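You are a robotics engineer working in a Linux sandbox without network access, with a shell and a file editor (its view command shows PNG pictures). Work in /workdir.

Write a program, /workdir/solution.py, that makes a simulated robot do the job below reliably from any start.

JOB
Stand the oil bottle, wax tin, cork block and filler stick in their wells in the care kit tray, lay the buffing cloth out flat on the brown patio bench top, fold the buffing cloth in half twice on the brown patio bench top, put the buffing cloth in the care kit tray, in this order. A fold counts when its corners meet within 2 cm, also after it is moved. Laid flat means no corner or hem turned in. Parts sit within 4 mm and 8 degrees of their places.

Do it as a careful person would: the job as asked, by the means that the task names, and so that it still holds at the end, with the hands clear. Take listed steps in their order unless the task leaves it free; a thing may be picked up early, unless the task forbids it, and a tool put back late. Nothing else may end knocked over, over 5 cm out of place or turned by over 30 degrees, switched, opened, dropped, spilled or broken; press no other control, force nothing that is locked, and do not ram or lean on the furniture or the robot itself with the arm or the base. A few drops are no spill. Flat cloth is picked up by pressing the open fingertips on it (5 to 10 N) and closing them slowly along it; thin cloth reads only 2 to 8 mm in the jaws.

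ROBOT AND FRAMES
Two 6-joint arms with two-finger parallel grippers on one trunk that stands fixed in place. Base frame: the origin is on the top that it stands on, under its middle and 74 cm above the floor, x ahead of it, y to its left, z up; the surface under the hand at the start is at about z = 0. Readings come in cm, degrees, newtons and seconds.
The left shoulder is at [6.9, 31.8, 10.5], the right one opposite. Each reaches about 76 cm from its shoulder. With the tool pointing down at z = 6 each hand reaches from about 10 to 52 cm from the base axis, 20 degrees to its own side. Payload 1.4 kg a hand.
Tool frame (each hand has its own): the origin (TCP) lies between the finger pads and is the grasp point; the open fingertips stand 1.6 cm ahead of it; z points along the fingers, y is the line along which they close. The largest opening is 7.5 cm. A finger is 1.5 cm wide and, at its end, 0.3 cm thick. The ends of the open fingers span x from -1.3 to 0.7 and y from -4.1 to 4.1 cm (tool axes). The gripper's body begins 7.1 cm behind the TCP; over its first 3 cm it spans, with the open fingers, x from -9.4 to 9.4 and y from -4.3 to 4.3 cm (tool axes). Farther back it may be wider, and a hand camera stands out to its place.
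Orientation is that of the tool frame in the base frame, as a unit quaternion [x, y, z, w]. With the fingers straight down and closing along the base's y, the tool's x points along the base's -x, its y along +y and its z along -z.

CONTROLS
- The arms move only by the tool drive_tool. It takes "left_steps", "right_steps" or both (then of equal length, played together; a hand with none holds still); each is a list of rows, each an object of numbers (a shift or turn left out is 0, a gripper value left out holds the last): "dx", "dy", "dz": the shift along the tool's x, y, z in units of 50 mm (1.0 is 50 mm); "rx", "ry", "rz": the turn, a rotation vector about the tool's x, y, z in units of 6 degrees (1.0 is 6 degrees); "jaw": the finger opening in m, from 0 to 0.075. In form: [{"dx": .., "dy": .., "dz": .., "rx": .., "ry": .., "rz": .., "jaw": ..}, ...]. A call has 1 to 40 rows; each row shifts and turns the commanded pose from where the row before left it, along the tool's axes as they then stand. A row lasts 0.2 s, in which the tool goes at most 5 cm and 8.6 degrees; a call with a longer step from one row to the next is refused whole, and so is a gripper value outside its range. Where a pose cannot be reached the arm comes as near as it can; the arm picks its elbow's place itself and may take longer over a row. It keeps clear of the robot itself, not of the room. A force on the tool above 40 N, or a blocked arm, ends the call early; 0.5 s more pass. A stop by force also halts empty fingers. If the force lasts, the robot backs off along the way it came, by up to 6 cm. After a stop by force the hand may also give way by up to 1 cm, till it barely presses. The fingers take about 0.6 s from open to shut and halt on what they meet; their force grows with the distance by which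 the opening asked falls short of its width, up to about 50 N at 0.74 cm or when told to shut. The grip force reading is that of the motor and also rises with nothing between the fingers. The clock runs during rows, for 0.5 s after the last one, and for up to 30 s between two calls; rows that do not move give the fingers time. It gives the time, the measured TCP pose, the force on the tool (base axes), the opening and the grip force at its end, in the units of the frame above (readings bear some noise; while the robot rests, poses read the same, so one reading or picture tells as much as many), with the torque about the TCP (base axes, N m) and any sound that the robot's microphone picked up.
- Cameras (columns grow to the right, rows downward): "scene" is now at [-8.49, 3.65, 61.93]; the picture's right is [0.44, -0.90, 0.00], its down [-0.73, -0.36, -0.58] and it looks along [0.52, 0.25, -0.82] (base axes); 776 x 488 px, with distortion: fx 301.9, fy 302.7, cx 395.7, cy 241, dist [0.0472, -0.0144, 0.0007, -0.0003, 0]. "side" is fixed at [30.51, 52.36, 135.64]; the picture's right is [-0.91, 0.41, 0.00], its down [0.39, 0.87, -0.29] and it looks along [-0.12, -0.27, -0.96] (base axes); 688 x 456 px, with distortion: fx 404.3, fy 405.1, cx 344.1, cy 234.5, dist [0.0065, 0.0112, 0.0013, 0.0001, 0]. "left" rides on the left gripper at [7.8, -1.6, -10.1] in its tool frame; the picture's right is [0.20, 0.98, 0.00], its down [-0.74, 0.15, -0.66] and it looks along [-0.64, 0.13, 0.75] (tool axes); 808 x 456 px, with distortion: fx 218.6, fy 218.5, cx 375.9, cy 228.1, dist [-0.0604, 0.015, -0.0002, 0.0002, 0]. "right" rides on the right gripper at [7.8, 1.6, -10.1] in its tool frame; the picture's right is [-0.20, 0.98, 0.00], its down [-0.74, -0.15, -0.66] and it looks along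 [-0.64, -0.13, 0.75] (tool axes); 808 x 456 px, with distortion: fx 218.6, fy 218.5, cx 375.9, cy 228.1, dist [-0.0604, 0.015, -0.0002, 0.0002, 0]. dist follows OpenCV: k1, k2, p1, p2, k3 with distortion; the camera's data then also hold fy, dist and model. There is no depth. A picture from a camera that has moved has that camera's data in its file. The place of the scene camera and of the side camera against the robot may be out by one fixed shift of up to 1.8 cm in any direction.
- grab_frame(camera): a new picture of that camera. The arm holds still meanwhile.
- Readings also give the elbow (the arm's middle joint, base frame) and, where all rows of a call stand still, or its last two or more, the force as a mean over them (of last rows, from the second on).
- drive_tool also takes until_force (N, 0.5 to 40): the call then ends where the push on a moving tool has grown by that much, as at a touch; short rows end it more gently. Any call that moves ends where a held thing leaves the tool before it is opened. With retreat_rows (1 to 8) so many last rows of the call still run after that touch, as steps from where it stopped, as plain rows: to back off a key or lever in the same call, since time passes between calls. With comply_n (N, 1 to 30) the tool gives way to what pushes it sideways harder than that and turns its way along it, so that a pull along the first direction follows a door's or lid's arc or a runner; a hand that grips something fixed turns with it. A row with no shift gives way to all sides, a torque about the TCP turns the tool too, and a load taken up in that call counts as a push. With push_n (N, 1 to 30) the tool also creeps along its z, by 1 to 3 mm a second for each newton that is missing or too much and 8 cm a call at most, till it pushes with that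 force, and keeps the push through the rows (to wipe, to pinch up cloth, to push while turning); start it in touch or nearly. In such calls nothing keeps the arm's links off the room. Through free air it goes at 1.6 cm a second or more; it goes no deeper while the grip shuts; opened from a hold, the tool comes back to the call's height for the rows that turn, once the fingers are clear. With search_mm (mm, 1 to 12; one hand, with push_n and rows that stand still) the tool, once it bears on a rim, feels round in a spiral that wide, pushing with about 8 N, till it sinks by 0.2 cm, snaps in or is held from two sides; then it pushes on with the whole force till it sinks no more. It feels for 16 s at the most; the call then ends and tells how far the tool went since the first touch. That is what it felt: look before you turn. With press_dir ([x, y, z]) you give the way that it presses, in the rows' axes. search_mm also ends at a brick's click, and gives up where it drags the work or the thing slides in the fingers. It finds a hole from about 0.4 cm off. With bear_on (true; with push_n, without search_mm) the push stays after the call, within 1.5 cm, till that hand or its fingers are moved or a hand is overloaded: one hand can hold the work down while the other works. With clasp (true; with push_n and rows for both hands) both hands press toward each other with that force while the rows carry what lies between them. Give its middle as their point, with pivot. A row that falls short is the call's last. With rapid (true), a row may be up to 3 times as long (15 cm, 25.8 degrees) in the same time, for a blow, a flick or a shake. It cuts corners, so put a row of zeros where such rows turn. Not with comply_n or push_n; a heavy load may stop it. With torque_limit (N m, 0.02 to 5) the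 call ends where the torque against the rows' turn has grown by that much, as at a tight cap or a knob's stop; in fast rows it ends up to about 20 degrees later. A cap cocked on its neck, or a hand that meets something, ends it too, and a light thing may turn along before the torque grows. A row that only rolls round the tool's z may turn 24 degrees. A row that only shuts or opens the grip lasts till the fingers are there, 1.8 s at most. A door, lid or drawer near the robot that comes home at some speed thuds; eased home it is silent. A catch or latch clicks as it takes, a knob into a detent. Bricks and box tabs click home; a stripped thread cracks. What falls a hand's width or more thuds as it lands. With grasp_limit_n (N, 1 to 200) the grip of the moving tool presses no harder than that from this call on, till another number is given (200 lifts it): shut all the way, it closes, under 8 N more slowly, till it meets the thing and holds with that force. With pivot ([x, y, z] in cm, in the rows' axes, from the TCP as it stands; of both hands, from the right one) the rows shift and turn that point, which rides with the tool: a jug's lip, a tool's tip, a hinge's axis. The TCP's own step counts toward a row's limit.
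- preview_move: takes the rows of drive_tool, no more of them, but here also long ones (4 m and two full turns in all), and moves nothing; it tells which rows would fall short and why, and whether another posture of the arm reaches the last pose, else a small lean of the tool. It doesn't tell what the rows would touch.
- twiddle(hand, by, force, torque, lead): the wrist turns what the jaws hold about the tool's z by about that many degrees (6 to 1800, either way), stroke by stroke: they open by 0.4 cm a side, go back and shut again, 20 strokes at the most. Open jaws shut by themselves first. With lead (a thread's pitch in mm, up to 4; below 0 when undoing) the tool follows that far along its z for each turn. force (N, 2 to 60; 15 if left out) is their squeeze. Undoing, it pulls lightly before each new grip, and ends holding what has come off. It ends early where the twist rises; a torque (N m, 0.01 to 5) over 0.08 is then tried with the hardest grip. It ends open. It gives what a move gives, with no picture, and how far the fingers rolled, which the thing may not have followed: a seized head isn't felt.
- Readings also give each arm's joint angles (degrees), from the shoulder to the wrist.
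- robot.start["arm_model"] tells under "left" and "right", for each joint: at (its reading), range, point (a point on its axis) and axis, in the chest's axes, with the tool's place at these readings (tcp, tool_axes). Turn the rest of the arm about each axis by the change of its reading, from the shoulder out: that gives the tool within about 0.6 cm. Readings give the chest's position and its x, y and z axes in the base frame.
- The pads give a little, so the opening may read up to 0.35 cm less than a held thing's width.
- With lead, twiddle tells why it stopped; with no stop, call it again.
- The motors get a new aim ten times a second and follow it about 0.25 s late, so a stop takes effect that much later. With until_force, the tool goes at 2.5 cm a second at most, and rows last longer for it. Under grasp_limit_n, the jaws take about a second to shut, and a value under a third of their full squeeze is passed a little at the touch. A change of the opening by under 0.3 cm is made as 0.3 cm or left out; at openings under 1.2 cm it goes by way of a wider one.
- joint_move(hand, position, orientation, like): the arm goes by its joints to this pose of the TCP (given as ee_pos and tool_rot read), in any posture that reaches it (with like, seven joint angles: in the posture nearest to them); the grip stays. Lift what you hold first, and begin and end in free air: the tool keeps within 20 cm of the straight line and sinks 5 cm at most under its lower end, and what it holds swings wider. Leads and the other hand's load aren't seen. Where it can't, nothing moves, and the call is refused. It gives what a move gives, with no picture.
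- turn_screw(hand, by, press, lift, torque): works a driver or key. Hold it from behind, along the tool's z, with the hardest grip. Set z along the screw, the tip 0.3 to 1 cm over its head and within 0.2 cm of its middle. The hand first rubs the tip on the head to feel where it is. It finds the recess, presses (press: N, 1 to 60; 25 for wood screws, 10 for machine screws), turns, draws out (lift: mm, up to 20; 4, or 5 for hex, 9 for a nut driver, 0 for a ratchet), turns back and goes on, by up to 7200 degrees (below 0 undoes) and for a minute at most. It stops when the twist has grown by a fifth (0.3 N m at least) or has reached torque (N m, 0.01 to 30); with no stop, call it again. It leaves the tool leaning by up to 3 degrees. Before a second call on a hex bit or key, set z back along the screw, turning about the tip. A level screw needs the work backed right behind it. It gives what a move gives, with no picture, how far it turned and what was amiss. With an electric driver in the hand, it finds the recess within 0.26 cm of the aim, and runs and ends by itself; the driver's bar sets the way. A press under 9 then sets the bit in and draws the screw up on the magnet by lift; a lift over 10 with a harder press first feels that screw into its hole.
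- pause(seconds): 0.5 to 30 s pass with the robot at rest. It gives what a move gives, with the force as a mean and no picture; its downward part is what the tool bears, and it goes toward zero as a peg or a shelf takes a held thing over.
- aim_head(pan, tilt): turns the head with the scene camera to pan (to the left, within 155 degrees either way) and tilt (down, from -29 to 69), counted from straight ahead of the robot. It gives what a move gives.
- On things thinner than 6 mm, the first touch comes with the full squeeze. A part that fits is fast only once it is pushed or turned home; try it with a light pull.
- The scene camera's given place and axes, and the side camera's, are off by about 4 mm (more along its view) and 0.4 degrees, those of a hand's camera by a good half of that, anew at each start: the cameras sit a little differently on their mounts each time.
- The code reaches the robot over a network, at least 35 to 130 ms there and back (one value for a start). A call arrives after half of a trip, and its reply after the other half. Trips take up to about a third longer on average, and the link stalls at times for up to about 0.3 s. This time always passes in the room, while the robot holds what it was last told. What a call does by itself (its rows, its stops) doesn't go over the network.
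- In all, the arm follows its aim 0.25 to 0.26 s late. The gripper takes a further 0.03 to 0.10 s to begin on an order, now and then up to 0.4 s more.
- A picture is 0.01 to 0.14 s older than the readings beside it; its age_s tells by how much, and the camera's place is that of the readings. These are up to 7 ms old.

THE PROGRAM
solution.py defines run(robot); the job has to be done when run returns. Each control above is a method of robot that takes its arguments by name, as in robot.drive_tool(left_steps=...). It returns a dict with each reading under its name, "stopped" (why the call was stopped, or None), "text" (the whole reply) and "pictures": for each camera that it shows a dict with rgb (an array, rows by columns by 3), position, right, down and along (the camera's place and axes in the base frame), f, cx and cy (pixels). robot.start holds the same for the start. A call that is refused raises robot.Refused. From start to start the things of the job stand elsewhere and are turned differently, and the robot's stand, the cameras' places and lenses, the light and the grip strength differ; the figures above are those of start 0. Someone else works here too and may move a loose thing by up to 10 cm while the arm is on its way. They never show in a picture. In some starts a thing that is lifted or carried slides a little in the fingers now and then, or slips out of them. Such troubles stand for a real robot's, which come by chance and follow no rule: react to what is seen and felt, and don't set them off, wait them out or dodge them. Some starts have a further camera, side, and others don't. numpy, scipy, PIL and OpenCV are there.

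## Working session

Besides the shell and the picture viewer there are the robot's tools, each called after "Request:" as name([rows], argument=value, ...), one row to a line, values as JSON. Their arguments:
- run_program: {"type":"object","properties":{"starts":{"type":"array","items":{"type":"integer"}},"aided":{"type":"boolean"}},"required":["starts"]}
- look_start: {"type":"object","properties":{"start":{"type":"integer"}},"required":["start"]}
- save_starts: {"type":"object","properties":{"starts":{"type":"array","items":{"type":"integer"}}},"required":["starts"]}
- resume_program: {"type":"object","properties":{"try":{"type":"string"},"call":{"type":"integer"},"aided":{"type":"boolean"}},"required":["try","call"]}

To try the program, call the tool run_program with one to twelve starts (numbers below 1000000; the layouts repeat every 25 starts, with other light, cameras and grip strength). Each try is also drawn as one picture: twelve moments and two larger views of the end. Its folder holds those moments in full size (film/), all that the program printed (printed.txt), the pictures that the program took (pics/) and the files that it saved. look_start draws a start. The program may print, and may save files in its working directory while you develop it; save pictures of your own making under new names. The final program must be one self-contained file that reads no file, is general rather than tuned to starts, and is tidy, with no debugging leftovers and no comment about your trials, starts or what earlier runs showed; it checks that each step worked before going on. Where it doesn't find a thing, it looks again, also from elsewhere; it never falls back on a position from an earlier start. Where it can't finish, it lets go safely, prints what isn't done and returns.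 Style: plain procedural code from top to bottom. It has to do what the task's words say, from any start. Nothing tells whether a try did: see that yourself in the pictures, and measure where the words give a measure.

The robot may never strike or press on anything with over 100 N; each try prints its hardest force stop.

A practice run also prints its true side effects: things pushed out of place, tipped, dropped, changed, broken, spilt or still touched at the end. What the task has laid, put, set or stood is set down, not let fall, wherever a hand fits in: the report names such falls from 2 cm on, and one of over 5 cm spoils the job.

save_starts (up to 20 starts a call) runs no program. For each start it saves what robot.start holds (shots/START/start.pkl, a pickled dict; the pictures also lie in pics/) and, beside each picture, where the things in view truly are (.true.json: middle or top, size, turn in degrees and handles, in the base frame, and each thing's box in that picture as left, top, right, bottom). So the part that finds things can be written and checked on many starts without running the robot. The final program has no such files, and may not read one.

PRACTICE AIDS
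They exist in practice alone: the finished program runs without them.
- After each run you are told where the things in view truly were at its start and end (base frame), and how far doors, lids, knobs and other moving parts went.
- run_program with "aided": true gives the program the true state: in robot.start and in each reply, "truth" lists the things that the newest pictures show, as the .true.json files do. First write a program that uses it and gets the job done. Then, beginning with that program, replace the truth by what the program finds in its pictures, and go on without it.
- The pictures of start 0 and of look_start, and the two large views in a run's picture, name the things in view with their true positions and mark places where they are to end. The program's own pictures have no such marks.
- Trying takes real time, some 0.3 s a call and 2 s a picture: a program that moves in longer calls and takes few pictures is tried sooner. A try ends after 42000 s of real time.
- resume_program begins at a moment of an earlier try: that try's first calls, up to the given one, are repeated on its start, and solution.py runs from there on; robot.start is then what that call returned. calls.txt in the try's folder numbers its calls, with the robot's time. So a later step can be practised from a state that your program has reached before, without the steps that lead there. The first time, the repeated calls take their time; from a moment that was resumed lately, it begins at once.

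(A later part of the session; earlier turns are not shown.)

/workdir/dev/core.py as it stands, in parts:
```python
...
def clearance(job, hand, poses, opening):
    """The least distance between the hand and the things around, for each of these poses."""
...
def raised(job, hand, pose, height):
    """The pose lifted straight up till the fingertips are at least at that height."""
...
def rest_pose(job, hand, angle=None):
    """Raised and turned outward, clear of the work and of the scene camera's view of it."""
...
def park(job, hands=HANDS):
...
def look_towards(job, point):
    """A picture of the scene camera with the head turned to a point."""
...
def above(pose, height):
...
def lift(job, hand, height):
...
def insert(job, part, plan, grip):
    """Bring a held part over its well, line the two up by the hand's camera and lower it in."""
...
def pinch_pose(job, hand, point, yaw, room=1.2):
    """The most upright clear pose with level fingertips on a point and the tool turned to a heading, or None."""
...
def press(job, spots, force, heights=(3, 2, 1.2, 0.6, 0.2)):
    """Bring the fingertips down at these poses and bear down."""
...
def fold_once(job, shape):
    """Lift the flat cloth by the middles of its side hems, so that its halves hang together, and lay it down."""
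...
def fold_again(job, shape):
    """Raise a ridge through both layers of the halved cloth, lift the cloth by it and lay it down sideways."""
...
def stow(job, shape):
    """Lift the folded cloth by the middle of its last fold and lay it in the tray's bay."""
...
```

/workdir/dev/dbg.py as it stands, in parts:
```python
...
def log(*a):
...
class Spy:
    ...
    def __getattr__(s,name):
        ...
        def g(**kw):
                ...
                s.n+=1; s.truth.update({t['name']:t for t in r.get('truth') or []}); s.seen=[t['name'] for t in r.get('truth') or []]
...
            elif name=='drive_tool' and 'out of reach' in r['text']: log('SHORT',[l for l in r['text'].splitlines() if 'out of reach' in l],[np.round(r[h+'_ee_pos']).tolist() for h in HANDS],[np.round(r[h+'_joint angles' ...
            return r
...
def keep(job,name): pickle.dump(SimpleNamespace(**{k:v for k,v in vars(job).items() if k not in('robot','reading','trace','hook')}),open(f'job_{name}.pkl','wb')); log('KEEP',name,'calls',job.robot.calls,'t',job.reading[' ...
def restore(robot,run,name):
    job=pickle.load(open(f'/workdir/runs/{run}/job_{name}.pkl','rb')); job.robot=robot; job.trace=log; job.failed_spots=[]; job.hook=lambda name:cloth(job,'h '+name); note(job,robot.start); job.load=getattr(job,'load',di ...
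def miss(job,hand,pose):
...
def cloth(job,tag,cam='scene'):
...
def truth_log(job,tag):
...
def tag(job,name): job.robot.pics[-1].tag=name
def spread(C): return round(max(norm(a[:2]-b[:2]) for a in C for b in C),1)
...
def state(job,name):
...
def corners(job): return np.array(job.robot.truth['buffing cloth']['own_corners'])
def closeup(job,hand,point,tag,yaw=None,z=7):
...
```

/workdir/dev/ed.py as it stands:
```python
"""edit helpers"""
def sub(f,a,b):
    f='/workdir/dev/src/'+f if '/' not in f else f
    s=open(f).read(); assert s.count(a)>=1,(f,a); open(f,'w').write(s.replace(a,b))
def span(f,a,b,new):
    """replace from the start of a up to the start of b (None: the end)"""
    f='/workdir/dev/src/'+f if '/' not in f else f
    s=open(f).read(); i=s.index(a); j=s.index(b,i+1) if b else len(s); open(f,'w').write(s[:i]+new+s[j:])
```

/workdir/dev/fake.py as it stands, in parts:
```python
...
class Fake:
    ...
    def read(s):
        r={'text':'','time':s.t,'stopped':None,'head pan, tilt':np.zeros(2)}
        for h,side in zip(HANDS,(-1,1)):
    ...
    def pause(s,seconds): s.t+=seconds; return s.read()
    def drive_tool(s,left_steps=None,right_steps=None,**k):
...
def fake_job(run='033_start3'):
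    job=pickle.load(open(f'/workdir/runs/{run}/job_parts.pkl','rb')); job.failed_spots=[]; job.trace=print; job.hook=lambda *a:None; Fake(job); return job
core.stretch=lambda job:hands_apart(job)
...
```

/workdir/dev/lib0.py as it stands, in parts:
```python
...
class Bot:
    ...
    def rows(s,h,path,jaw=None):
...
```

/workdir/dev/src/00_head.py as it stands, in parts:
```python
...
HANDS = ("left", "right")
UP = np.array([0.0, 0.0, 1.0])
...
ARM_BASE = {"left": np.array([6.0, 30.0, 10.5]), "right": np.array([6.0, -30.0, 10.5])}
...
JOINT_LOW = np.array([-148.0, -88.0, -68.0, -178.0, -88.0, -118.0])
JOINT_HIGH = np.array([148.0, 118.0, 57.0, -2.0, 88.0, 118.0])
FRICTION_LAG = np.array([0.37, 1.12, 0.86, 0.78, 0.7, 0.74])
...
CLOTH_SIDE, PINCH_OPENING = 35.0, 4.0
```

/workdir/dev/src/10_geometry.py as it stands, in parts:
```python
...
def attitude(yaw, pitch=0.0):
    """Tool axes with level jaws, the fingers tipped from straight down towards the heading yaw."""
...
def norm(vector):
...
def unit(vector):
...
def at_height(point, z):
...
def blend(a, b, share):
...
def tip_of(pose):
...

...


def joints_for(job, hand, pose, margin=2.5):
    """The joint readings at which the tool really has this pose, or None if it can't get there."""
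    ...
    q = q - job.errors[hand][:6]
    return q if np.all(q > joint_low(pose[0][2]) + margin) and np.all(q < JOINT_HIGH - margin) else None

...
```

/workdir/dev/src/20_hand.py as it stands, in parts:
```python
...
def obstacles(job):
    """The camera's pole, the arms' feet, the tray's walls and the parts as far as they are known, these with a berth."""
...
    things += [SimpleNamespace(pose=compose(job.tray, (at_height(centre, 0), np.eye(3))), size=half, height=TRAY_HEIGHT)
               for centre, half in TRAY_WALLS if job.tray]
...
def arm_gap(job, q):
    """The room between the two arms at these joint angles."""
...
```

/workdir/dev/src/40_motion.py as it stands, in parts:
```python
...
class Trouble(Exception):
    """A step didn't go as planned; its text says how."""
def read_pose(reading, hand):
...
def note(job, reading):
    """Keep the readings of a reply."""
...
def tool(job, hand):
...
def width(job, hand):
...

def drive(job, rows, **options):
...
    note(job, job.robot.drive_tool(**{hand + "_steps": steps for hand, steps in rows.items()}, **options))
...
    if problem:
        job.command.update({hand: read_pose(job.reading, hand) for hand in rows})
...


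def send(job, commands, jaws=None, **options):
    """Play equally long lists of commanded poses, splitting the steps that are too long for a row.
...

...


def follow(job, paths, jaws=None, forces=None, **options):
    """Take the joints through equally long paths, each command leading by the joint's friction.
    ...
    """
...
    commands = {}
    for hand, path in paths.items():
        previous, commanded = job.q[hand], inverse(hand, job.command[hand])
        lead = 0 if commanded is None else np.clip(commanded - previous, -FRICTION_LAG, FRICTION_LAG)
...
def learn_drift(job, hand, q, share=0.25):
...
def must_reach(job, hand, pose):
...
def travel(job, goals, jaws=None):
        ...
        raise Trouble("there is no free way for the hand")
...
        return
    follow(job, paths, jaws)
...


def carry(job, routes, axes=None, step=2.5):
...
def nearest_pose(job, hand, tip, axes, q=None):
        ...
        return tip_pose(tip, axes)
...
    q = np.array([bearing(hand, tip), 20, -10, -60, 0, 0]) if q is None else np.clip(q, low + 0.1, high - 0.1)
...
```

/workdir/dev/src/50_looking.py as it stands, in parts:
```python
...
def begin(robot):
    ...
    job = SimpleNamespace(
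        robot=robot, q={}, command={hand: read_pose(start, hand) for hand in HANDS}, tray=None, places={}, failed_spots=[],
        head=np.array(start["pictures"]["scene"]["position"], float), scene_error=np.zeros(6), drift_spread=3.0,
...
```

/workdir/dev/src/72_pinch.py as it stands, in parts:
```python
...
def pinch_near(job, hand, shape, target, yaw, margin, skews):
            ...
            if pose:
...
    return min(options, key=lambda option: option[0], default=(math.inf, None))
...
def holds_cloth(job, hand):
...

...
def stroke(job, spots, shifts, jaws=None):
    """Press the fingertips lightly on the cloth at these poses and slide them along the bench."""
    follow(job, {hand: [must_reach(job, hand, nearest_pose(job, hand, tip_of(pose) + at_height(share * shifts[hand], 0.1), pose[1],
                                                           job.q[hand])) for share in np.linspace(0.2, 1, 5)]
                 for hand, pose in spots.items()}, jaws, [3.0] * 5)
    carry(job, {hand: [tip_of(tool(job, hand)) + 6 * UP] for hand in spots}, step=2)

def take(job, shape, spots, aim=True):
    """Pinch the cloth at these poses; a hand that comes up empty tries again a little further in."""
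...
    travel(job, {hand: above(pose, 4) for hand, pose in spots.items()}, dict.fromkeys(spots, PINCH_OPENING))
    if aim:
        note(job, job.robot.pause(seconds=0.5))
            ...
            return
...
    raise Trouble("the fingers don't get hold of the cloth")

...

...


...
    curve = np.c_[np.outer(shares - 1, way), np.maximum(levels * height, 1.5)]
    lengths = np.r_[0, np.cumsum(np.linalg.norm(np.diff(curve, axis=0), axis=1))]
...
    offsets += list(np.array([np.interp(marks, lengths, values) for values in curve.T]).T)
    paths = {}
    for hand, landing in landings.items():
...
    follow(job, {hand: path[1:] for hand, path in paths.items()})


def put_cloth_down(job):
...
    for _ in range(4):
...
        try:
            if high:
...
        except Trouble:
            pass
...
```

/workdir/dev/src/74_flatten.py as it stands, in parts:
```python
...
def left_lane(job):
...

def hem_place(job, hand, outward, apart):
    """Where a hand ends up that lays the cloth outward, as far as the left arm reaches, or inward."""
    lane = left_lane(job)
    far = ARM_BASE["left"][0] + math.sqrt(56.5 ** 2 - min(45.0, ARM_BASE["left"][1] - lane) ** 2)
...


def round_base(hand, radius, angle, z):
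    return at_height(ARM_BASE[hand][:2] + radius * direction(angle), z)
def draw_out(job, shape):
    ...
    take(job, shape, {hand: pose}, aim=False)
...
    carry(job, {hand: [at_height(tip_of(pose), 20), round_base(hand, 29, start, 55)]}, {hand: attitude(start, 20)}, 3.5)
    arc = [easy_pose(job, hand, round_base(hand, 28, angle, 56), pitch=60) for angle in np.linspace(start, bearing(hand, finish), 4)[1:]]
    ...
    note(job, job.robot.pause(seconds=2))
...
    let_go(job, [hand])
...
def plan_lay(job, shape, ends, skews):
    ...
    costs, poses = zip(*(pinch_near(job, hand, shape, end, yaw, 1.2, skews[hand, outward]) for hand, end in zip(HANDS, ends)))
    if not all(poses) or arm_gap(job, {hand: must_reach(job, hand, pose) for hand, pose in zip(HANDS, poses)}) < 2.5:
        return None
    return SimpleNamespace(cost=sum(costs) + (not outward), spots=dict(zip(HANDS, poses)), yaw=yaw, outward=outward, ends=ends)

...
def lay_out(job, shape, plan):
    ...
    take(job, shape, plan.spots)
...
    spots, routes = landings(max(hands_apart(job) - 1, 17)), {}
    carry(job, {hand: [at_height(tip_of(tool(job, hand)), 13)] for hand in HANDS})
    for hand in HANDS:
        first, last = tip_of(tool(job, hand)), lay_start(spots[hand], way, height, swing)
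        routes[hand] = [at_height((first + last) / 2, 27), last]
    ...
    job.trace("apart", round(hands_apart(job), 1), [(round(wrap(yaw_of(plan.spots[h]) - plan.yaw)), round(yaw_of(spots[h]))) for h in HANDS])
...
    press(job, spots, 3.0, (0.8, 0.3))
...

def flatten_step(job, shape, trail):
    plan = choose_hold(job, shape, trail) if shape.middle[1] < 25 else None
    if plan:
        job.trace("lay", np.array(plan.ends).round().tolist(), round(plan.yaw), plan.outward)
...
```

```bash
cd /workdir/dev; cat > e50.py <<'E'
from ed import *
sub('00_head.py','JOINT_HIGH = np.array([148.0, 118.0, 85.0,','JOINT_HIGH = np.array([148.0, 118.0, 57.0,')
sub('10_geometry.py','''def joints_for(job, hand, pose, margin=2.5):''','''def joint_low(height):
    """The joints' lower limits for a tool at this height; high up, the arm mustn't be quite stretched."""
    return JOINT_LOW + (0, 0, np.clip((height - 14) / 2.5, 0, 12), 0, 0, 0)


def joints_for(job, hand, pose, margin=2.5):''')
sub('10_geometry.py','np.all(q > JOINT_LOW + margin)','np.all(q > joint_low(pose[0][2]) + margin)')
sub('40_motion.py','low, high = JOINT_LOW + 7, JOINT_HIGH - 7','low, high = joint_low(tip[2] + 1.6) + 7, JOINT_HIGH - 7')
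sub('20_hand.py','''    things = [SimpleNamespace(pose=(np.zeros(3), np.eye(3)), size=(5.0,), height=70.0)]
    things += [SimpleNamespace(pose=(at_height(base, 0), np.eye(3)), size=(5.0,), height=17.0) for base in ARM_BASE.values()]
''','''    things = [SimpleNamespace(pose=(at_height(centre, 0), np.eye(3)), size=(radius,), height=height) for centre, radius, height in (
        ((0, 0), 2.5, 70.0), ((0, 0), 5.0, 14.0), (ARM_BASE["left"], 5.4, 17.0), (ARM_BASE["right"], 5.4, 17.0))]
''')
span('40_motion.py','def drive(','def send(','''def drive(job, rows, **options):
    """Play rows; a call that is stopped or falls short leaves the arms commanded to where they are."""
    note(job, job.robot.drive_tool(**{hand + "_steps": steps for hand, steps in rows.items()}, **options))
    problem = job.reading["stopped"] or next((line for line in job.reading["text"].splitlines() if "out of reach" in line), None)
    if problem:
        job.command.update({hand: read_pose(job.reading, hand) for hand in rows})
        raise Trouble(problem)


''')
sub('40_motion.py','''def follow(job, paths, jaws=None, forces=None, **options):''','''def keeps_apart(job, paths):
    """Whether the arms stay clear of each other along these paths, or at least come no nearer than they are."""
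    least = min(0.8, arm_gap(job, job.q) - 0.3)
    return all(arm_gap(job, {**job.q, **dict(zip(paths, step))}) > least for step in zip(*paths.values()))


def follow(job, paths, jaws=None, forces=None, **options):''')
sub('40_motion.py','''    commands = {}
    for hand, path in paths.items():
        previous,''','''    if not keeps_apart(job, paths):
        raise Trouble("the arms would meet")
    commands = {}
    for hand, path in paths.items():
        previous,''')
sub('40_motion.py','''    follow(job, paths, jaws)
    for hand, path in paths.items():
        if learn_drift(job, hand, path[-1]) > 3.5:
            raise Trouble(f"the {hand} hand didn't get to its place")
''','''    if len(goals) == 2 and not keeps_apart(job, paths):
        for hand in HANDS if keeps_apart(job, {"left": paths["left"]}) else HANDS[::-1]:
            travel(job, {hand: goals[hand]}, jaws and {hand: jaws[hand]})
        return
    follow(job, paths, jaws)
    if max(learn_drift(job, hand, path[-1]) for hand, path in paths.items()) > 3.5:
        raise Trouble("a hand didn't get to its place")
''')
sub('72_pinch.py','return 0.1 < width(job, hand) < 3','return 0.185 < width(job, hand) < 3')
sub('72_pinch.py','''        carry(job, {hand: [tip_of(pose) + 4 * UP] for hand, pose in spots.items()})
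        set_jaws(job, {hand: [PINCH_OPENING + 0.5 * attempt] for hand in spots})
''','''        let_go(job, spots, PINCH_OPENING + 0.4 * attempt, 3.5)
''')
span('72_pinch.py','def swing_start(',None,'''def lay_start(landing, way, height, swing=0.0):
    """Where the fingertips wait before they lay the cloth along a way that ends at the landing pose."""
    return tip_of(landing) + at_height(swing * unit(way) - way, height + swing / 4)


def draw_down(job, landings, way, height, swing=0.0):
    """Draw the hanging cloth down along the bench; a swing back first makes its lower edge land further behind."""
    shares, levels = np.array([(0, 0.11, 0.4, 0.69, 0.89, 0.99, 1), (1, 0.91, 0.74, 0.54, 0.3, 0.1, 0)])
    curve = np.c_[np.outer(shares - 1, way), np.maximum(levels * height, 1.5)]
    lengths = np.r_[0, np.cumsum(np.linalg.norm(np.diff(curve, axis=0), axis=1))]
    marks = np.r_[np.arange(0 if swing else 2, lengths[-1] - 4, 3.9), lengths[-1] - np.array([3.5, 1.6, 0.5, 0])]
    offsets = [at_height(share * swing * unit(way) - way, height + swing / 4) for share in (0.62, 0.24) if swing]
    offsets += list(np.array([np.interp(marks, lengths, values) for values in curve.T]).T)
    paths = {}
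    for hand, landing in landings.items():
        start, paths[hand] = tool(job, hand), [job.q[hand]]
        for offset, share in zip(offsets, np.clip((np.arange(len(offsets)) - 1) / (len(offsets) - 4), 0, 1)):
            pose = nearest_pose(job, hand, tip_of(landing) + offset, blend(start, landing, share)[1], paths[hand][-1])
            paths[hand].append(must_reach(job, hand, pose))
    follow(job, {hand: path[1:] for hand, path in paths.items()})


def put_cloth_down(job):
    """After a mishap, lower what the hands may still hold, beside the tray or where they are, and get them clear."""
    for _ in range(4):
        tips = {hand: tip_of(tool(job, hand)) for hand in HANDS}
        high = {hand: tip for hand, tip in tips.items() if width(job, hand) < 3 and tip[2] > 6}
        try:
            if high:
                middle = np.mean(list(high.values()), axis=0)
                shift = at_height((36, -20) if len(high) == 2 or "right" in high else (30, left_lane(job) - 8), middle[2]) - middle
                shift *= middle[1] < 40
                carry(job, {hand: [tip + shift, at_height(tip + shift, 4)] for hand, tip in high.items()},
                      {hand: attitude(bearing(hand, tip + shift), 20) for hand, tip in high.items()})
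            low = [hand for hand in HANDS if width(job, hand) < 3 or tip_of(tool(job, hand))[2] < 3]
            return let_go(job, low) if low else None
        except Trouble:
            pass
    set_jaws(job, {hand: [PINCH_OPENING] for hand in HANDS})
''')
sub('72_pinch.py','''                options.append((cost + norm(point - target) + 5 * (1 + pose[1][2, 2]), pose))''',
'''                failures = sum(norm(point - spot) < 2.5 for spot in job.failed_spots)
                options.append((cost + norm(point - target) + 5 * (1 + pose[1][2, 2]) + 4 * failures, pose))''')
sub('72_pinch.py','''    travel(job, {hand: above(pose, 4) for hand, pose in spots.items()}, dict.fromkeys(spots, PINCH_OPENING))
''','''    job.failed_spots += [tip_of(pose)[:2] for pose in spots.values()]
    travel(job, {hand: above(pose, 4) for hand, pose in spots.items()}, dict.fromkeys(spots, PINCH_OPENING))
''')
sub('50_looking.py','tray=None, places={},','tray=None, places={}, failed_spots=[],')
span('74_flatten.py','def hem_place(','def round_base','''def hem_place(job, hand, outward, apart):
    """Where a hand ends up that lays the cloth outward, as far as the left arm reaches, or inward."""
    lane = left_lane(job)
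    far = ARM_BASE["left"][0] + math.sqrt(56.5 ** 2 - min(45.0, ARM_BASE["left"][1] - lane) ** 2)
    return np.array([far if outward else 21.5, lane - apart * (hand == "right")])


''')
sub('74_flatten.py','''    head = np.array((18, -22) if hand == "left" else (25, -40))
    way, landing = head - hem_place(job, "left", True, 0) + (2, 1), landing_pose(job, hand, head, bearing(hand, head))
    start, finish = bearing(hand, pose[0]), swing_start(landing, way, 49)
''','''    head = np.array((20, -22) if hand == "left" else (24, -36))
    way, landing = head - (53, left_lane(job) - 1), landing_pose(job, hand, head, bearing(hand, head))
    start, finish = bearing(hand, pose[0]), lay_start(landing, way, 47)
''')
sub('74_flatten.py','''    swing_down(job, {hand: landing}, way, 49)''','''    draw_down(job, {hand: landing}, way, 47)''')
sub('74_flatten.py','''    way, height = np.array([28.0 if plan.outward else -28.0, 0]), CLOTH_SIDE + 1
''','''    way = np.array([(24 if plan.outward else 61) - hem_place(job, "left", plan.outward, 0)[0], 0]) * -1
    height, swing = (33, 11) if plan.outward else (35.5, 0)
''')
sub('74_flatten.py','swing_start(spots[hand], way, height)','lay_start(spots[hand], way, height, swing)')
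sub('74_flatten.py','swing_down(job, spots, way, height)','draw_down(job, spots, way, height, swing)')
span('74_flatten.py','def flatten_step(',None,'''def flatten_step(job, shape, trail):
    plan = choose_hold(job, shape, trail) if shape.middle[1] < 25 else None
    if plan:
        job.trace("lay", np.array(plan.ends).round().tolist(), round(plan.yaw), plan.outward)
    trail = lay_out(job, shape, plan) if plan else draw_out(job, shape)
    job.failed_spots = []
    return trail
''')
sub('76_fold.py','swing_start(','lay_start(')
sub('76_fold.py','swing_down(','draw_down(')
sub('/workdir/dev/fake.py',"r={'time':s.t,","r={'text':'','time':s.t,")
sub('/workdir/dev/fake.py',"job.trace=print; job.hook","job.failed_spots=[]; job.trace=print; job.hook")
sub('/workdir/dev/dbg.py',"job.trace=log; note(job,robot.start); job.load=","job.trace=log; job.failed_spots=[]; job.hook=lambda name:cloth(job,'h '+name); note(job,robot.start); job.load=")
sub('/workdir/dev/dbg.py',"            elif r.get('stopped'): log('STOPPED',name,r['stopped'])","            elif r.get('stopped'): log('STOPPED',name,r['stopped'][:70])\n            elif name=='drive_tool' and 'out of reach' in r['text']: log('SHORT',[l for l in r['text'].splitlines() if 'out of reach' in l],[np.round(r[h+'_ee_pos']).tolist() for h in HANDS],[np.round(r[h+'_joint angles']).tolist() for h in HANDS])")
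E
python3 e50.py; python3 build.py; python3 t36.py 2>&1 | grep -v -e pinch -e press -e '^hold' | cut -c1-150
```

```text
(32.5, 22) [32.5 22.   0. ] -3.0
fetch time 28 cpu 0.4 gap/clear [ 7.56  4.51 14.97]
lay [[18.0, 0.0], [18.0, -35.0]] 0 False
apart 28.4 [(0, 0), (0, 0)]
left hem time 26 cpu 0.8 gap/clear [14.91  4.52  1.48]
    tight [ 19.2  -3.2   3.   19.2 -31.8   3.   15.6   5.3   1.5   0.   16. ]
lay [[54.0, 0.0], [54.0, -35.0]] 0 True
apart 29.1 [(0, 0), (0, 0)]
far hem time 26 cpu 0.8 gap/clear [15.92  2.77  4.68]
lay [[19.0, 0.0], [53.0, 0.0]] 90 True
apart 26.2 [(-30, -30), (0, 0)]
narrow time 26 cpu 0.7 gap/clear [5.94 3.78 4.  ]
lay [[20.0, 0.0], [54.0, 0.0]] 90 True
apart 26.4 [(-30, -30), (0, 0)]
narrow in time 26 cpu 0.7 gap/clear [6.53 3.72 3.55]
lay [[50.0, -4.0], [18.0, -18.0]] -67 False
apart 27.2 [(0, 0), (0, 0)]
kite time 26 cpu 0.7 gap/clear [13.67  3.14  1.68]
lay [[53.0, 0.0], [27.0, -24.0]] -47 False
apart 26.9 [(0, 0), (0, 0)]
tri time 26 cpu 0.6 gap/clear [13.43  2.76  1.69]
redraw time 29 cpu 0.4 gap/clear [21.94 15.47  3.19]
fold1 time 20 cpu 0.4 gap/clear [8.76 4.37 4.89]
fold2 time 26 cpu 0.3 gap/clear [39.01 15.47  4.89]
stow time 26 cpu 0.3 gap/clear [10.77 15.47  3.61]
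(32.5, 17) [32.5 17.   0. ] -3.0
fetch time 28 cpu 0.4 gap/clear [ 7.56  4.51 14.97]
lay [[18.0, 0.0], [18.0, -35.0]] 0 False
apart 28.4 [(0, 0), (0, 0)]
left hem time 26 cpu 0.8 gap/clear [14.91  2.48  1.48]
    tight [ 19.2  -3.2   3.   19.2 -31.8   3.   15.6   4.8   1.5   0.   16. ]
lay [[54.0, 0.0], [54.0, -35.0]] 0 True
apart 29.1 [(0, 0), (0, 0)]
far hem time 26 cpu 0.9 gap/clear [15.92  1.99  4.68]
lay [[19.0, 0.0], [53.0, 0.0]] 90 True
apart 26.2 [(-30, -22), (0, 0)]
narrow time 26 cpu 0.8 gap/clear [5.94 1.24 1.93]
    tight [ 51.6  -0.7   0.   51.5 -31.3   0.8  17.9   1.2   5.3  24.8   6.7]
lay [[20.0, 0.0], [54.0, 0.0]] 90 True
apart 26.4 [(-30, -22), (0, 0)]
narrow in time 26 cpu 0.8 gap/clear [6.53 1.24 3.55]
    tight [ 51.6  -0.7   0.   51.5 -31.6   0.8  18.2   1.2   5.3  24.8   6.7]
lay [[50.0, -4.0], [18.0, -18.0]] -67 False
apart 27.2 [(0, 0), (0, 0)]
kite time 27 cpu 0.8 gap/clear [13.67  1.52  1.68]
lay [[53.0, 0.0], [27.0, -24.0]] -47 False
apart 26.9 [(15, 15), (0, 0)]
tri time 26 cpu 0.7 gap/clear [13.89  1.2   1.69]
    tight [ 21.1  -1.1  -0.   21.9 -32.1   0.3  18.9   1.2   2.4   1.1   7.2]
redraw time 29 cpu 0.4 gap/clear [21.94 15.47  2.29]
fold1 time 20 cpu 0.4 gap/clear [8.76 3.5  4.89]
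fold2 time 26 cpu 0.3 gap/clear [39.01 15.47  4.89]
stow time 26 cpu 0.3 gap/clear [11.62 15.47  4.08]
(32.5, 12) [32.5 12.   0. ] -6.800000000000001
fetch time 28 cpu 0.4 gap/clear [ 7.56  4.51 14.97]
lay [[15.0, -4.0], [15.0, -39.0]] 0 False
apart 28.7 [(0, 0), (0, 0)]
left hem time 27 cpu 1.0 gap/clear [14.74  1.49  1.21]
    tight [ 21.6  -5.3   0.9  21.7 -37.6   1.4  18.8   1.5   2.7   1.    3.6]
    tight [ 23.2  -6.8   6.   23.2 -35.2   6.   16.4   6.    1.2  12.9   7. ]
lay [[51.0, -4.0], [51.0, -39.0]] 0 True
apart 29.1 [(0, 0), (0, 0)]
far hem time 26 cpu 1.0 gap/clear [15.94  0.71  4.79]
    tight [ 47.9  -5.   -0.   48.7 -38.    0.8  20.4   0.7   5.4  33.2   3.1]
lay [[16.0, -29.0], [50.0, -29.0]] 90 False
TROUBLE the arms would meet
narrow time 12 cpu 0.6 gap/clear [2.43 2.   4.89]
lay [[17.0, -4.0], [51.0, -4.0]] 90 True
apart 26.5 [(-45, -5), (0, 0)]
narrow in time 26 cpu 0.9 gap/clear [4.18 0.27 1.72]
    tight [ 48.1  -4.9   0.   48.7 -35.4   0.8  18.    0.3   5.5  29.2   3.1]
lay [[47.0, -8.0], [18.0, -18.0]] -71 False
apart 22.9 [(0, 0), (0, 0)]
kite time 27 cpu 0.8 gap/clear [9.34 1.49 1.7 ]
    tight [ 21.6  -5.3   0.9  21.9 -31.9   1.3  13.1   1.5   2.3   1.    7.2]
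lay [[50.0, -4.0], [24.0, -28.0]] -47 False
apart 27.1 [(30, 30), (0, 0)]
tri time 27 cpu 0.7 gap/clear [13.1   0.17  1.67]
    tight [ 20.3  -4.7  -0.1  21.8 -36.    0.3  18.4   0.2   2.8  12.2   7.3]
redraw time 26 cpu 0.4 gap/clear [40.68 15.47  3.54]
fold1 time 21 cpu 0.5 gap/clear [9.01 3.08 4.89]
fold2 time 26 cpu 0.3 gap/clear [39.01 15.47  4.89]
stow time 25 cpu 0.3 gap/clear [12.45 15.47  4.42]
(27.5, 12) [27.5 12.   0. ] -6.800000000000001
fetch time 28 cpu 0.4 gap/clear [ 7.56  4.51 14.97]
lay [[15.0, -4.0], [15.0, -39.0]] 0 False
apart 28.7 [(0, 0), (0, 0)]
left hem time 27 cpu 0.9 gap/clear [14.74  1.49  1.21]
    tight [ 21.6  -5.3   0.9  21.7 -37.6   1.4  18.8   1.5   2.7   1.    3.6]
    tight [ 23.2  -6.8   6.   23.2 -35.2   6.   16.4   6.    1.2  12.9   7. ]
lay [[51.0, -4.0], [51.0, -39.0]] 0 True
apart 29.1 [(0, 0), (0, 0)]
far hem time 26 cpu 1.0 gap/clear [15.94  0.8   4.79]
    tight [ 47.9  -5.   -0.   48.7 -38.    0.8  20.4   0.8   5.4  33.2   3.1]
lay [[16.0, -29.0], [50.0, -29.0]] 90 False
TROUBLE the arms would meet
narrow time 12 cpu 0.6 gap/clear [2.43 2.   4.89]
lay [[17.0, -4.0], [51.0, -4.0]] 90 True
apart 26.8 [(-45, -21), (0, 0)]
narrow in time 26 cpu 0.9 gap/clear [2.17 1.59 1.33]
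    tight [19.4 -5.7  0.6 47.2 -5.7 -0.1  2.9  2.6  1.3 13.4 13.9]
lay [[47.0, -8.0], [18.0, -18.0]] -71 False
apart 23.0 [(15, 15), (0, 0)]
kite time 27 cpu 0.7 gap/clear [9.6  0.38 1.7 ]
    tight [ 21.1  -4.8   0.9  21.9 -32.    1.3  14.9   0.4   2.3   1.2   7.2]
lay [[50.0, -4.0], [24.0, -28.0]] -47 False
apart 27.1 [(30, 30), (0, 0)]
tri time 27 cpu 0.7 gap/clear [13.1   0.17  1.67]
    tight [ 20.3  -4.7  -0.1  21.8 -36.    0.3  18.4   0.2   2.8  12.2   7.3]
redraw time 26 cpu 0.4 gap/clear [40.68 15.47  3.54]
fold1 time 21 cpu 0.4 gap/clear [9.01 3.01 4.89]
fold2 time 26 cpu 0.3 gap/clear [39.01 15.47  4.89]
stow time 24 cpu 0.3 gap/clear [ 8.92 15.47  4.42]
```

```bash
cd /workdir/dev; cat > e51.py <<'E'
from ed import *
sub('74_flatten.py','''    if not all(poses) or arm_gap(job, {hand: must_reach(job, hand, pose) for hand, pose in zip(HANDS, poses)}) < 2.5:
        return None
''','''    if not all(poses) or any(arm_gap(job, {hand: must_reach(job, hand, raised(job, hand, pose, height))
                                           for hand, pose in zip(HANDS, poses)}) < 2.5 for height in (0, 13)):
        return None
''')
sub('72_pinch.py','''    follow(job, {hand: [must_reach(job, hand, nearest_pose(job, hand, tip_of(pose) + at_height(share * shifts[hand], 0.1), pose[1],
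                                                           job.q[hand])) for share in np.linspace(0.2, 1, 5)]
                 for hand, pose in spots.items()}, jaws, [3.0] * 5)
''','''    paths = {}
    for hand, pose in spots.items():
        poses = [pose] + [nearest_pose(job, hand, tip_of(pose) + at_height(share * shifts[hand], 0.1), pose[1], job.q[hand])
                          for share in np.linspace(0.2, 1, 5)]
        last = np.argmin(np.r_[clearance(job, hand, poses[1:], PINCH_OPENING + 0.5), 0] > 0.9)
        paths[hand] = [must_reach(job, hand, poses[min(k, last)]) for k in range(1, 6)]
    follow(job, paths, jaws, [3.0] * 5)
''')
E
python3 e51.py; python3 build.py; cd ..; cat > solution.py <<'E'
import sys; sys.path.insert(0,'/workdir/dev')
from dbg import *
@guarded
def run(robot,box):
    job=restore(robot,'042_start108','parts'); box.append(job)
    travel(job,{h:above(rest_pose(job,h),1) for h in HANDS})
    shape,t=state(job,'s5')
    fold_once(job,shape); shape,t=state(job,'f1')
    keep(job,'half'); fold_again(job,shape); shape,t=state(job,'f2')
    keep(job,'quarter'); stow(job,shape); park(job); look_towards(job,(30,10)); tag(job,'f3'); C=truth_log(job,'f3'); log('  spread',spread(C))
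E
cat dev/show.py dev/raw.py
```

```text
"""show.py run[,run] [tagfilter] : top views of the logged scene/side pictures"""
import sys; sys.path.insert(0,'/workdir/dev')
from dbg import *
from mont import mont
import glob
def top(v,xs=(5,65),ys=(-58,12),cell=.22,z=0.2):
    G=grid_points(xs,ys,cell,z)[::-1,::-1]; im=sample(v.rgb.astype(np.float32),project(v,G)).astype(np.uint8)[:,:,::-1].copy()
    t=v.truth.get('buffing cloth')
    if t:
        for k,p in enumerate(t['own_corners']):
            p=on_plane(v,project(v,np.array(p,float)),z); c=(int((G[0,0,1]-p[1])/cell),int((G[0,0,0]-p[0])/cell)); cv2.circle(im,c,2,(0,0,255),-1); cv2.putText(im,str(k),(c[0]+3,c[1]),0,.4,(255,0,0),1)
    for h,p in getattr(v,'spots',{}).items():
        a,b=[tip_of(p)+s*2*p[1][:,1] for s in (1,-1)]; cv2.line(im,*[(int((G[0,0,1]-q[1])/cell),int((G[0,0,0]-q[0])/cell)) for q in (a,b)],(0,160,0) if h=='left' else (255,0,255),2)
    return im
if __name__=='__main__':
    ims=[];lab=[]; tags=sys.argv[2].split(',') if len(sys.argv)>2 else None
    for d in sorted(sum([glob.glob(f'/workdir/runs/{r}*') for r in sys.argv[1].split(',')],[])):
        run=d.split('/')[-1]; job,V=load(run,lambda v:v.tag)
        for v in V:
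            if v.tag and (not tags or any(v.tag.startswith(t) for t in tags)):
                if v.cam=='side': v.pose=v.given[0]+job.scene_error[:3],v.given[1]
                ims.append(top(v) if v.cam not in HANDS else cv2.resize(v.rgb[20:340,170:580,::-1],(319,273))); lab.append(run[9:]+' '+v.tag)
    mont(ims,int(sys.argv[3]) if len(sys.argv)>3 else min(5,len(ims)),float(sys.argv[4]) if len(sys.argv)>4 else 1,'/workdir/dev/m1.png',lab)
"""raw.py run tags cols scale [crop x0,y0,x1,y1]: the logged pictures as they are, true corners marked"""
from show import *
ims=[];lab=[]; tags=sys.argv[2].split(','); crop=eval(sys.argv[5]) if len(sys.argv)>5 else None
for d in sorted(sum([glob.glob(f'/workdir/runs/{r}*') for r in sys.argv[1].split(',')],[])):
    run=d.split('/')[-1]; job,V=load(run,lambda v:v.tag)
    for v in V:
        if v.tag and any(v.tag.startswith(t) for t in tags):
            im=v.rgb[:,:,::-1].copy(); t=v.truth.get('buffing cloth')
            for k,p in enumerate(t['own_corners']):
                c=tuple(int(x) for x in project(v,np.array(p,float))); cv2.circle(im,c,1,(0,0,255),-1); cv2.putText(im,str(k),(c[0]+5,c[1]),0,.35,(255,0,0),1)
            if crop: im=im[crop[1]:crop[3],crop[0]:crop[2]]
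            else: im=cv2.resize(im,(776,460))
            ims.append(im); lab.append(run[9:]+' '+v.tag)
mont(ims,int(sys.argv[3]),float(sys.argv[4]),'/workdir/dev/m1.png',lab)
```

Request:
resume_program(try="042_start108", call=249, aided=true)

```text
start 108: the program ran to its end; ended at 620 s after 49 calls; force stops 0; side effects: none; picture: runs/045_start108/film.png
truly, at the start (base frame, cm): worktop oil bottle middle [42.6, 29.3, 5.2], turned 31.0 degrees; wax tin middle [42.1, -13.8, 1.9], turned 126.0 degrees; cork block middle [50.9, 5.6, 1.9], turned 99.0 degrees; filler stick middle [49.2, 17.9, 3.4], turned 178.0 degrees; buffing cloth middle [1.6, 58.6, 2.2], its own corners [[14.3, 62.4, 0.4], [2.4, 64.9, 0.1], [-9.1, 63.7, 0.1], [-3.6, 49.6, 0.1]], 21% lying open; brown patio bench top top [22.0, -20.0, 0.0], turned -90.0 degrees; care kit tray top [23.6, 12.0, 0.6], turned -90.0 degrees; care kit tray middle [27.5, 12.0, 1.8], turned 90.0 degrees
truly, at the end (base frame, cm): worktop oil bottle middle [39.5, 3.4, 5.8], turned -77.0 degrees; wax tin middle [39.6, 9.8, 2.5], turned 128.0 degrees; cork block middle [39.6, 17.0, 2.5], turned -90.0 degrees; filler stick middle [39.7, 21.9, 4.0], turned -169.0 degrees; buffing cloth middle [33.0, -25.5, 1.4], its own corners [[32.2, -34.6, 0.1], [40.1, -20.6, 1.1], [44.1, -22.2, 0.4], [30.0, -9.9, 0.1]], 30% lying open; brown patio bench top top [22.0, -20.0, 0.0], turned -90.0 degrees; care kit tray top [23.5, 12.0, 0.6], turned -90.0 degrees; care kit carton middle [-0.5, -66.0, 5.5], turned 96.0 degrees
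```

```bash
cd /workdir; grep -v press runs/045_start108/log.txt | cut -c1-220
```

```text
CLOTH s5  [[16.2, -38.6, 0.1], [50.4, -39.3, 0.1], [51.1, -4.5, 0.2], [17.7, -4.0, 1.0]] 0.94 t 506.1 calls 2
  quad [[51.0, -4.599999904632568], [17.399999618530273, -3.5], [16.700000762939453, -38.599998474121094], [51.0, -38.599998474121094]] sides [33.6 35.1 34.3 34. ] gaps [0.  1.3 0.6 1.2]
aim left [0.  0.5] 2.1 8.3
aim right [0.2 0.1] 9.4 10.1
  pinch left [34.2 -6.1] yaw -91 tilt 4 off [-0.6  0.1 -0.1] w 0.29
  pinch right [ 33.9 -37. ] yaw 89 tilt 0 off [-0.6  0.3 -0.2] w 0.2
CLOTH h hang  [[45.5, -40.2, 3.7], [45.6, -40.6, 3.1], [44.0, -5.7, 1.3], [41.8, -7.0, 4.4]] 0.12 t 530.1 calls 11
CLOTH h laid  [[37.6, -40.2, 0.1], [39.7, -38.7, 0.1], [40.5, -4.5, 0.2], [35.5, -6.2, 0.1]] 0.5 t 533.1 calls 13
CLOTH f1  [[37.6, -40.2, 0.1], [39.7, -38.7, 0.1], [40.4, -4.6, 0.2], [35.6, -6.1, 0.1]] 0.53 t 543.0 calls 17
  quad [[41.099998474121094, -5.0], [22.600000381469727, -5.0], [24.200000762939453, -40.599998474121094], [42.29999923706055, -39.20000076293945]] sides [18.5 35.7 18.2 34.2] gaps [0.5 0.5 0.5 1.8]
  pairs [ 2.6  5.  32.9 34.1 34.2 35.7]
KEEP half calls 17 t 543.0
  pinch right [ 25.1 -22.7] yaw 2 tilt 0 off [ 0.1 -0.  -0.1] w 0.75
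  pinch right [ 31.6 -22.5] yaw 2 tilt 0 off [ 0.1 -0.1 -0.1] w 0.81
CLOTH h hang  [[32.7, -33.2, 0.1], [39.7, -13.8, 5.0], [42.3, -13.5, 5.9], [35.0, -8.1, 0.1]] 0.18 t 574.5 calls 29
CLOTH h laid  [[32.1, -34.6, 0.2], [39.9, -20.5, 1.1], [43.3, -21.7, 0.2], [30.0, -9.9, 0.1]] 0.27 t 577.3 calls 31
CLOTH f2  [[32.1, -34.6, 0.1], [39.9, -20.5, 1.2], [43.5, -21.9, 0.2], [30.0, -9.9, 0.1]] 0.29 t 583.7 calls 35
  quad [[31.0, -9.699999809265137], [23.799999237060547, -15.600000381469727], [31.600000381469727, -36.400001525878906], [54.0, -38.400001525878906]] sides [ 9.3 22.2 22.4 36.8] gaps [ 1.3  1.4  0.5 11.4]
  pairs [ 4.  14.5 16.2 17.1 18.1 24.8]
KEEP quarter calls 35 t 583.7
  pinch right [ 43.  -35.7] yaw 85 tilt 0 off [-1.6  0.3 -0.1] w 0.0
CLOTH h hang  [[32.2, -34.6, 0.1], [40.1, -20.6, 1.1], [44.1, -22.2, 0.4], [30.0, -9.9, 0.1]] 0.3 t 606.1 calls 42
CLOTH h laid  [[32.2, -34.6, 0.1], [40.1, -20.6, 1.1], [44.1, -22.2, 0.4], [30.0, -9.9, 0.1]] 0.3 t 608.9 calls 44
CLOTH f3  [[32.2, -34.6, 0.1], [40.1, -20.6, 1.1], [44.1, -22.2, 0.4], [30.0, -9.9, 0.1]] 0.3 t 620.0 calls 49
  spread 24.8
```

```bash
cd /workdir/dev; python3 raw.py 045 s5,h,f1,f2 4 1.3 230,90,560,350
```

```text
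(no output)
```

View /workdir/dev/m1.png

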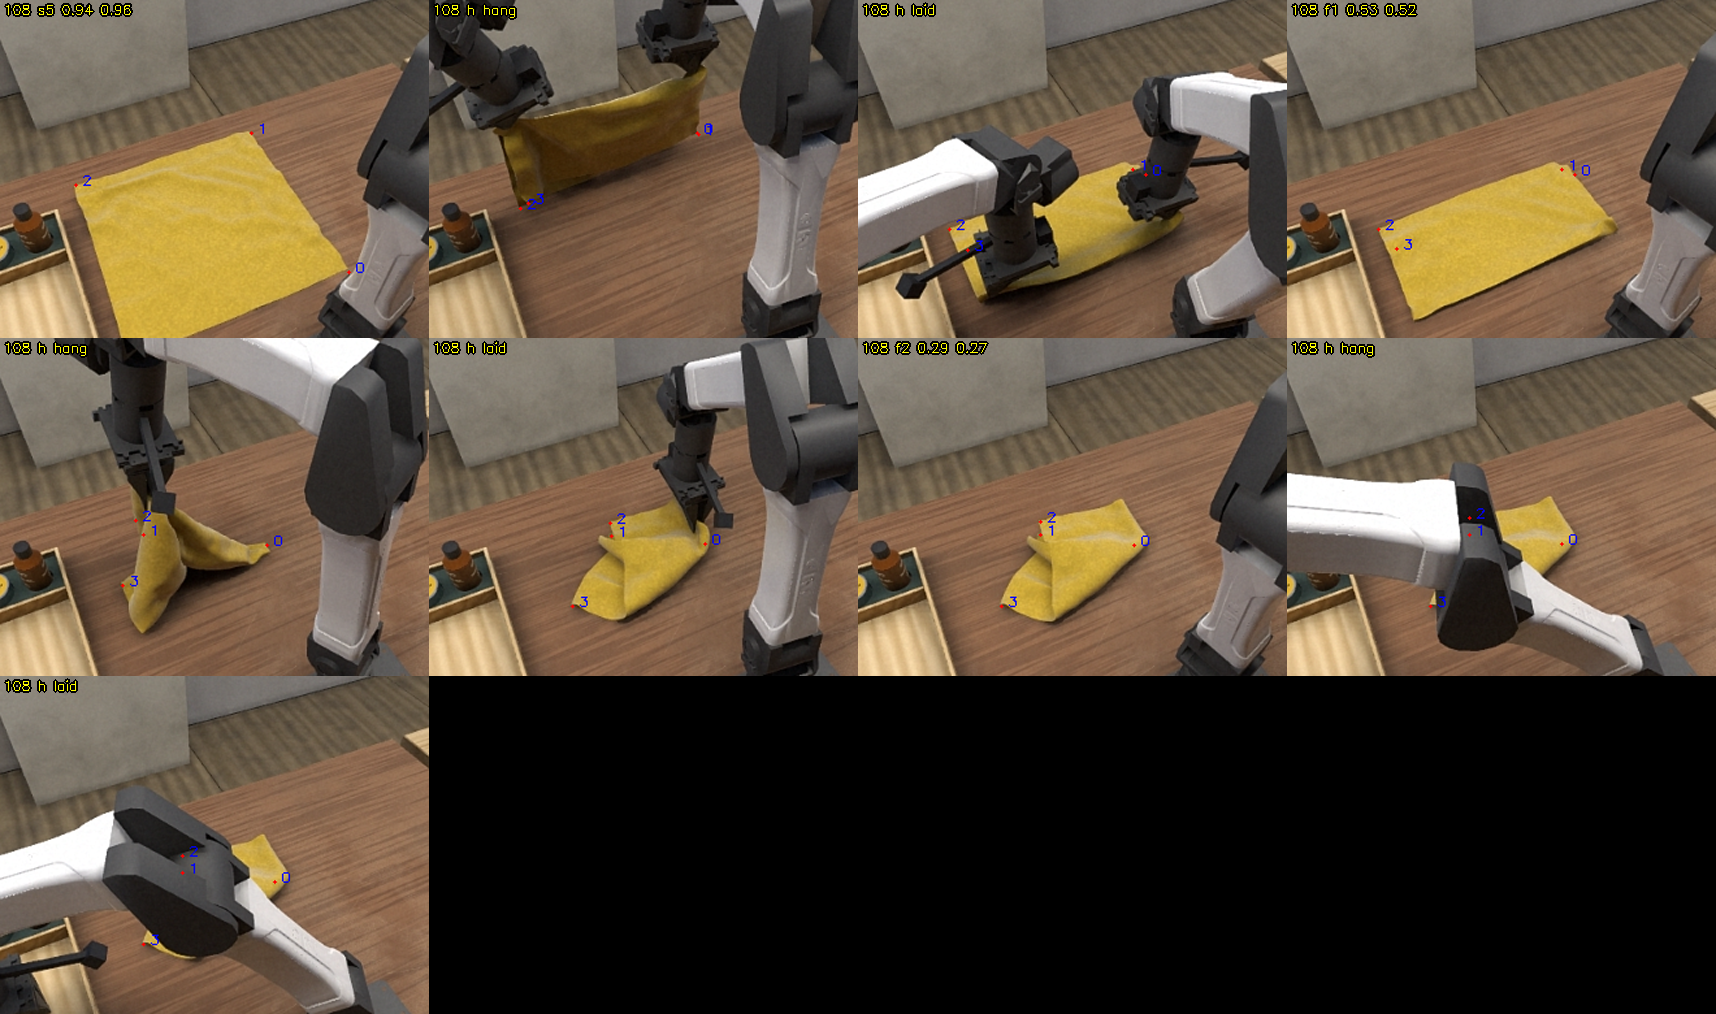

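```bash
cd /workdir
cat > solution.py <<'E'
import sys; sys.path.insert(0,'/workdir/dev')
from dbg import *
@guarded
def run(robot,box):
    job=restore(robot,'042_start108','parts'); box.append(job)
    travel(job,{h:above(rest_pose(job,h),1) for h in HANDS})
    shape,t=state(job,'s5'); C=corners(job)
    closeup(job,'left',C[3],'a0',yaw=-90,z=5); closeup(job,'left',C[3],'a1',yaw=-30,z=5)
    for k,wait in enumerate((0.5,5,25)):
        C=corners(job); p=C[3][:2]+(-.3,.1)*np.ones(2) if k==0 else p
        spot=pinch_pose(job,'left',p+(0.9,-0.9),-45)
        travel(job,{'left':above(spot,4)},{'left':0})
        press(job,{'left':spot},4.0); 
        follow(job,{'left':[must_reach(job,'left',(spot[0]+s*np.array([-1,1,0])+(0,0,.1),spot[1])) for s in (.4,.8,1.2)]},forces=[4]*3)
        cloth(job,f'p{k}','left'); note(job,job.robot.pause(seconds=wait))
        lift(job,'left',5); cloth(job,f'u{k}','left'); note(job,job.robot.pause(seconds=3)); cloth(job,f'w{k}','left')
    closeup(job,'left',C[3],'b0',yaw=-90,z=5)
    closeup(job,'left',C[2],'b2',yaw=-20,z=7)
    park(job); closeup(job,'right',C[1],'b1',yaw=0,z=5); closeup(job,'right',C[0]+(3,0,0),'b0',yaw=-60,z=5)
E
```

```text
(no output)
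```

Request:
resume_program(try="042_start108", call=249, aided=true)

```text
start 108: the program ran to its end; ended at 518 s after 8 calls; force stops 0; side effects: none; picture: runs/046_start108/film.png
truly, at the start (base frame, cm): worktop oil bottle middle [42.6, 29.3, 5.2], turned 31.0 degrees; wax tin middle [42.1, -13.8, 1.9], turned 126.0 degrees; cork block middle [50.9, 5.6, 1.9], turned 99.0 degrees; filler stick middle [49.2, 17.9, 3.4], turned 178.0 degrees; buffing cloth middle [1.6, 58.6, 2.2], its own corners [[14.3, 62.4, 0.4], [2.4, 64.9, 0.1], [-9.1, 63.7, 0.1], [-3.6, 49.6, 0.1]], 21% lying open; brown patio bench top top [22.0, -20.0, 0.0], turned -90.0 degrees; care kit tray top [23.6, 12.0, 0.6], turned -90.0 degrees; care kit tray middle [27.5, 12.0, 1.8], turned 90.0 degrees
truly, at the end (base frame, cm): worktop oil bottle middle [39.5, 3.4, 5.8], turned -77.0 degrees; wax tin middle [39.6, 9.8, 2.5], turned 128.0 degrees; cork block middle [39.6, 17.0, 2.5], turned -90.0 degrees; filler stick middle [39.7, 21.9, 4.0], turned -169.0 degrees; buffing cloth middle [33.8, -21.5, 0.2], its own corners [[16.2, -38.6, 0.1], [50.4, -39.3, 0.1], [51.1, -4.5, 0.2], [17.7, -4.0, 1.0]], 94% lying open; brown patio bench top top [22.0, -20.0, 0.0], turned -90.0 degrees; care kit tray top [23.5, 12.0, 0.6], turned -90.0 degrees; care kit tray middle [27.5, 12.0, 1.8], turned 90.0 degrees; care kit carton middle [-0.5, -66.0, 5.5], turned 96.0 degrees
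```

```bash
cd /workdir; grep -v press runs/046_start108/log.txt | cut -c1-220; cd dev; python3 raw.py 046 a,p0,u0,b 3 1.3 200,60,600,330
```

```text
CLOTH s5  [[16.2, -38.6, 0.1], [50.4, -39.3, 0.1], [51.1, -4.5, 0.2], [17.7, -4.0, 1.0]] 0.94 t 506.1 calls 2
  quad [[51.0, -4.599999904632568], [17.399999618530273, -3.5], [16.700000762939453, -38.599998474121094], [51.0, -38.599998474121094]] sides [33.6 35.1 34.3 34. ] gaps [0.  1.3 0.6 1.3]
CLOTH a0  [[16.2, -38.6, 0.1], [50.4, -39.3, 0.1], [51.1, -4.5, 0.2], [17.7, -4.0, 1.0]] 0.94 t 513.0 calls 5
CLOTH a1  [[16.2, -38.6, 0.1], [50.4, -39.3, 0.1], [51.1, -4.5, 0.2], [17.7, -4.0, 1.0]] 0.94 t 517.5 calls 8
FAILED Traceback (most recent call last):
  File "/workdir/dev/dbg.py", line 95, in run
    try: f(Spy(robot),box)
         ~^^^^^^^^^^^^^^^^
  File "solution.py", line 12, in run
    travel(job,{'left':above(spot,4)},{'left':0})
                       ~~~~~^^^^^^^^
  File "/workdir/dev/core.py", line 1108, in above
    return pose[0] + height * UP, pose[1]
           ~~~~^^^
TypeError: 'NoneType' object is not subscriptable
```

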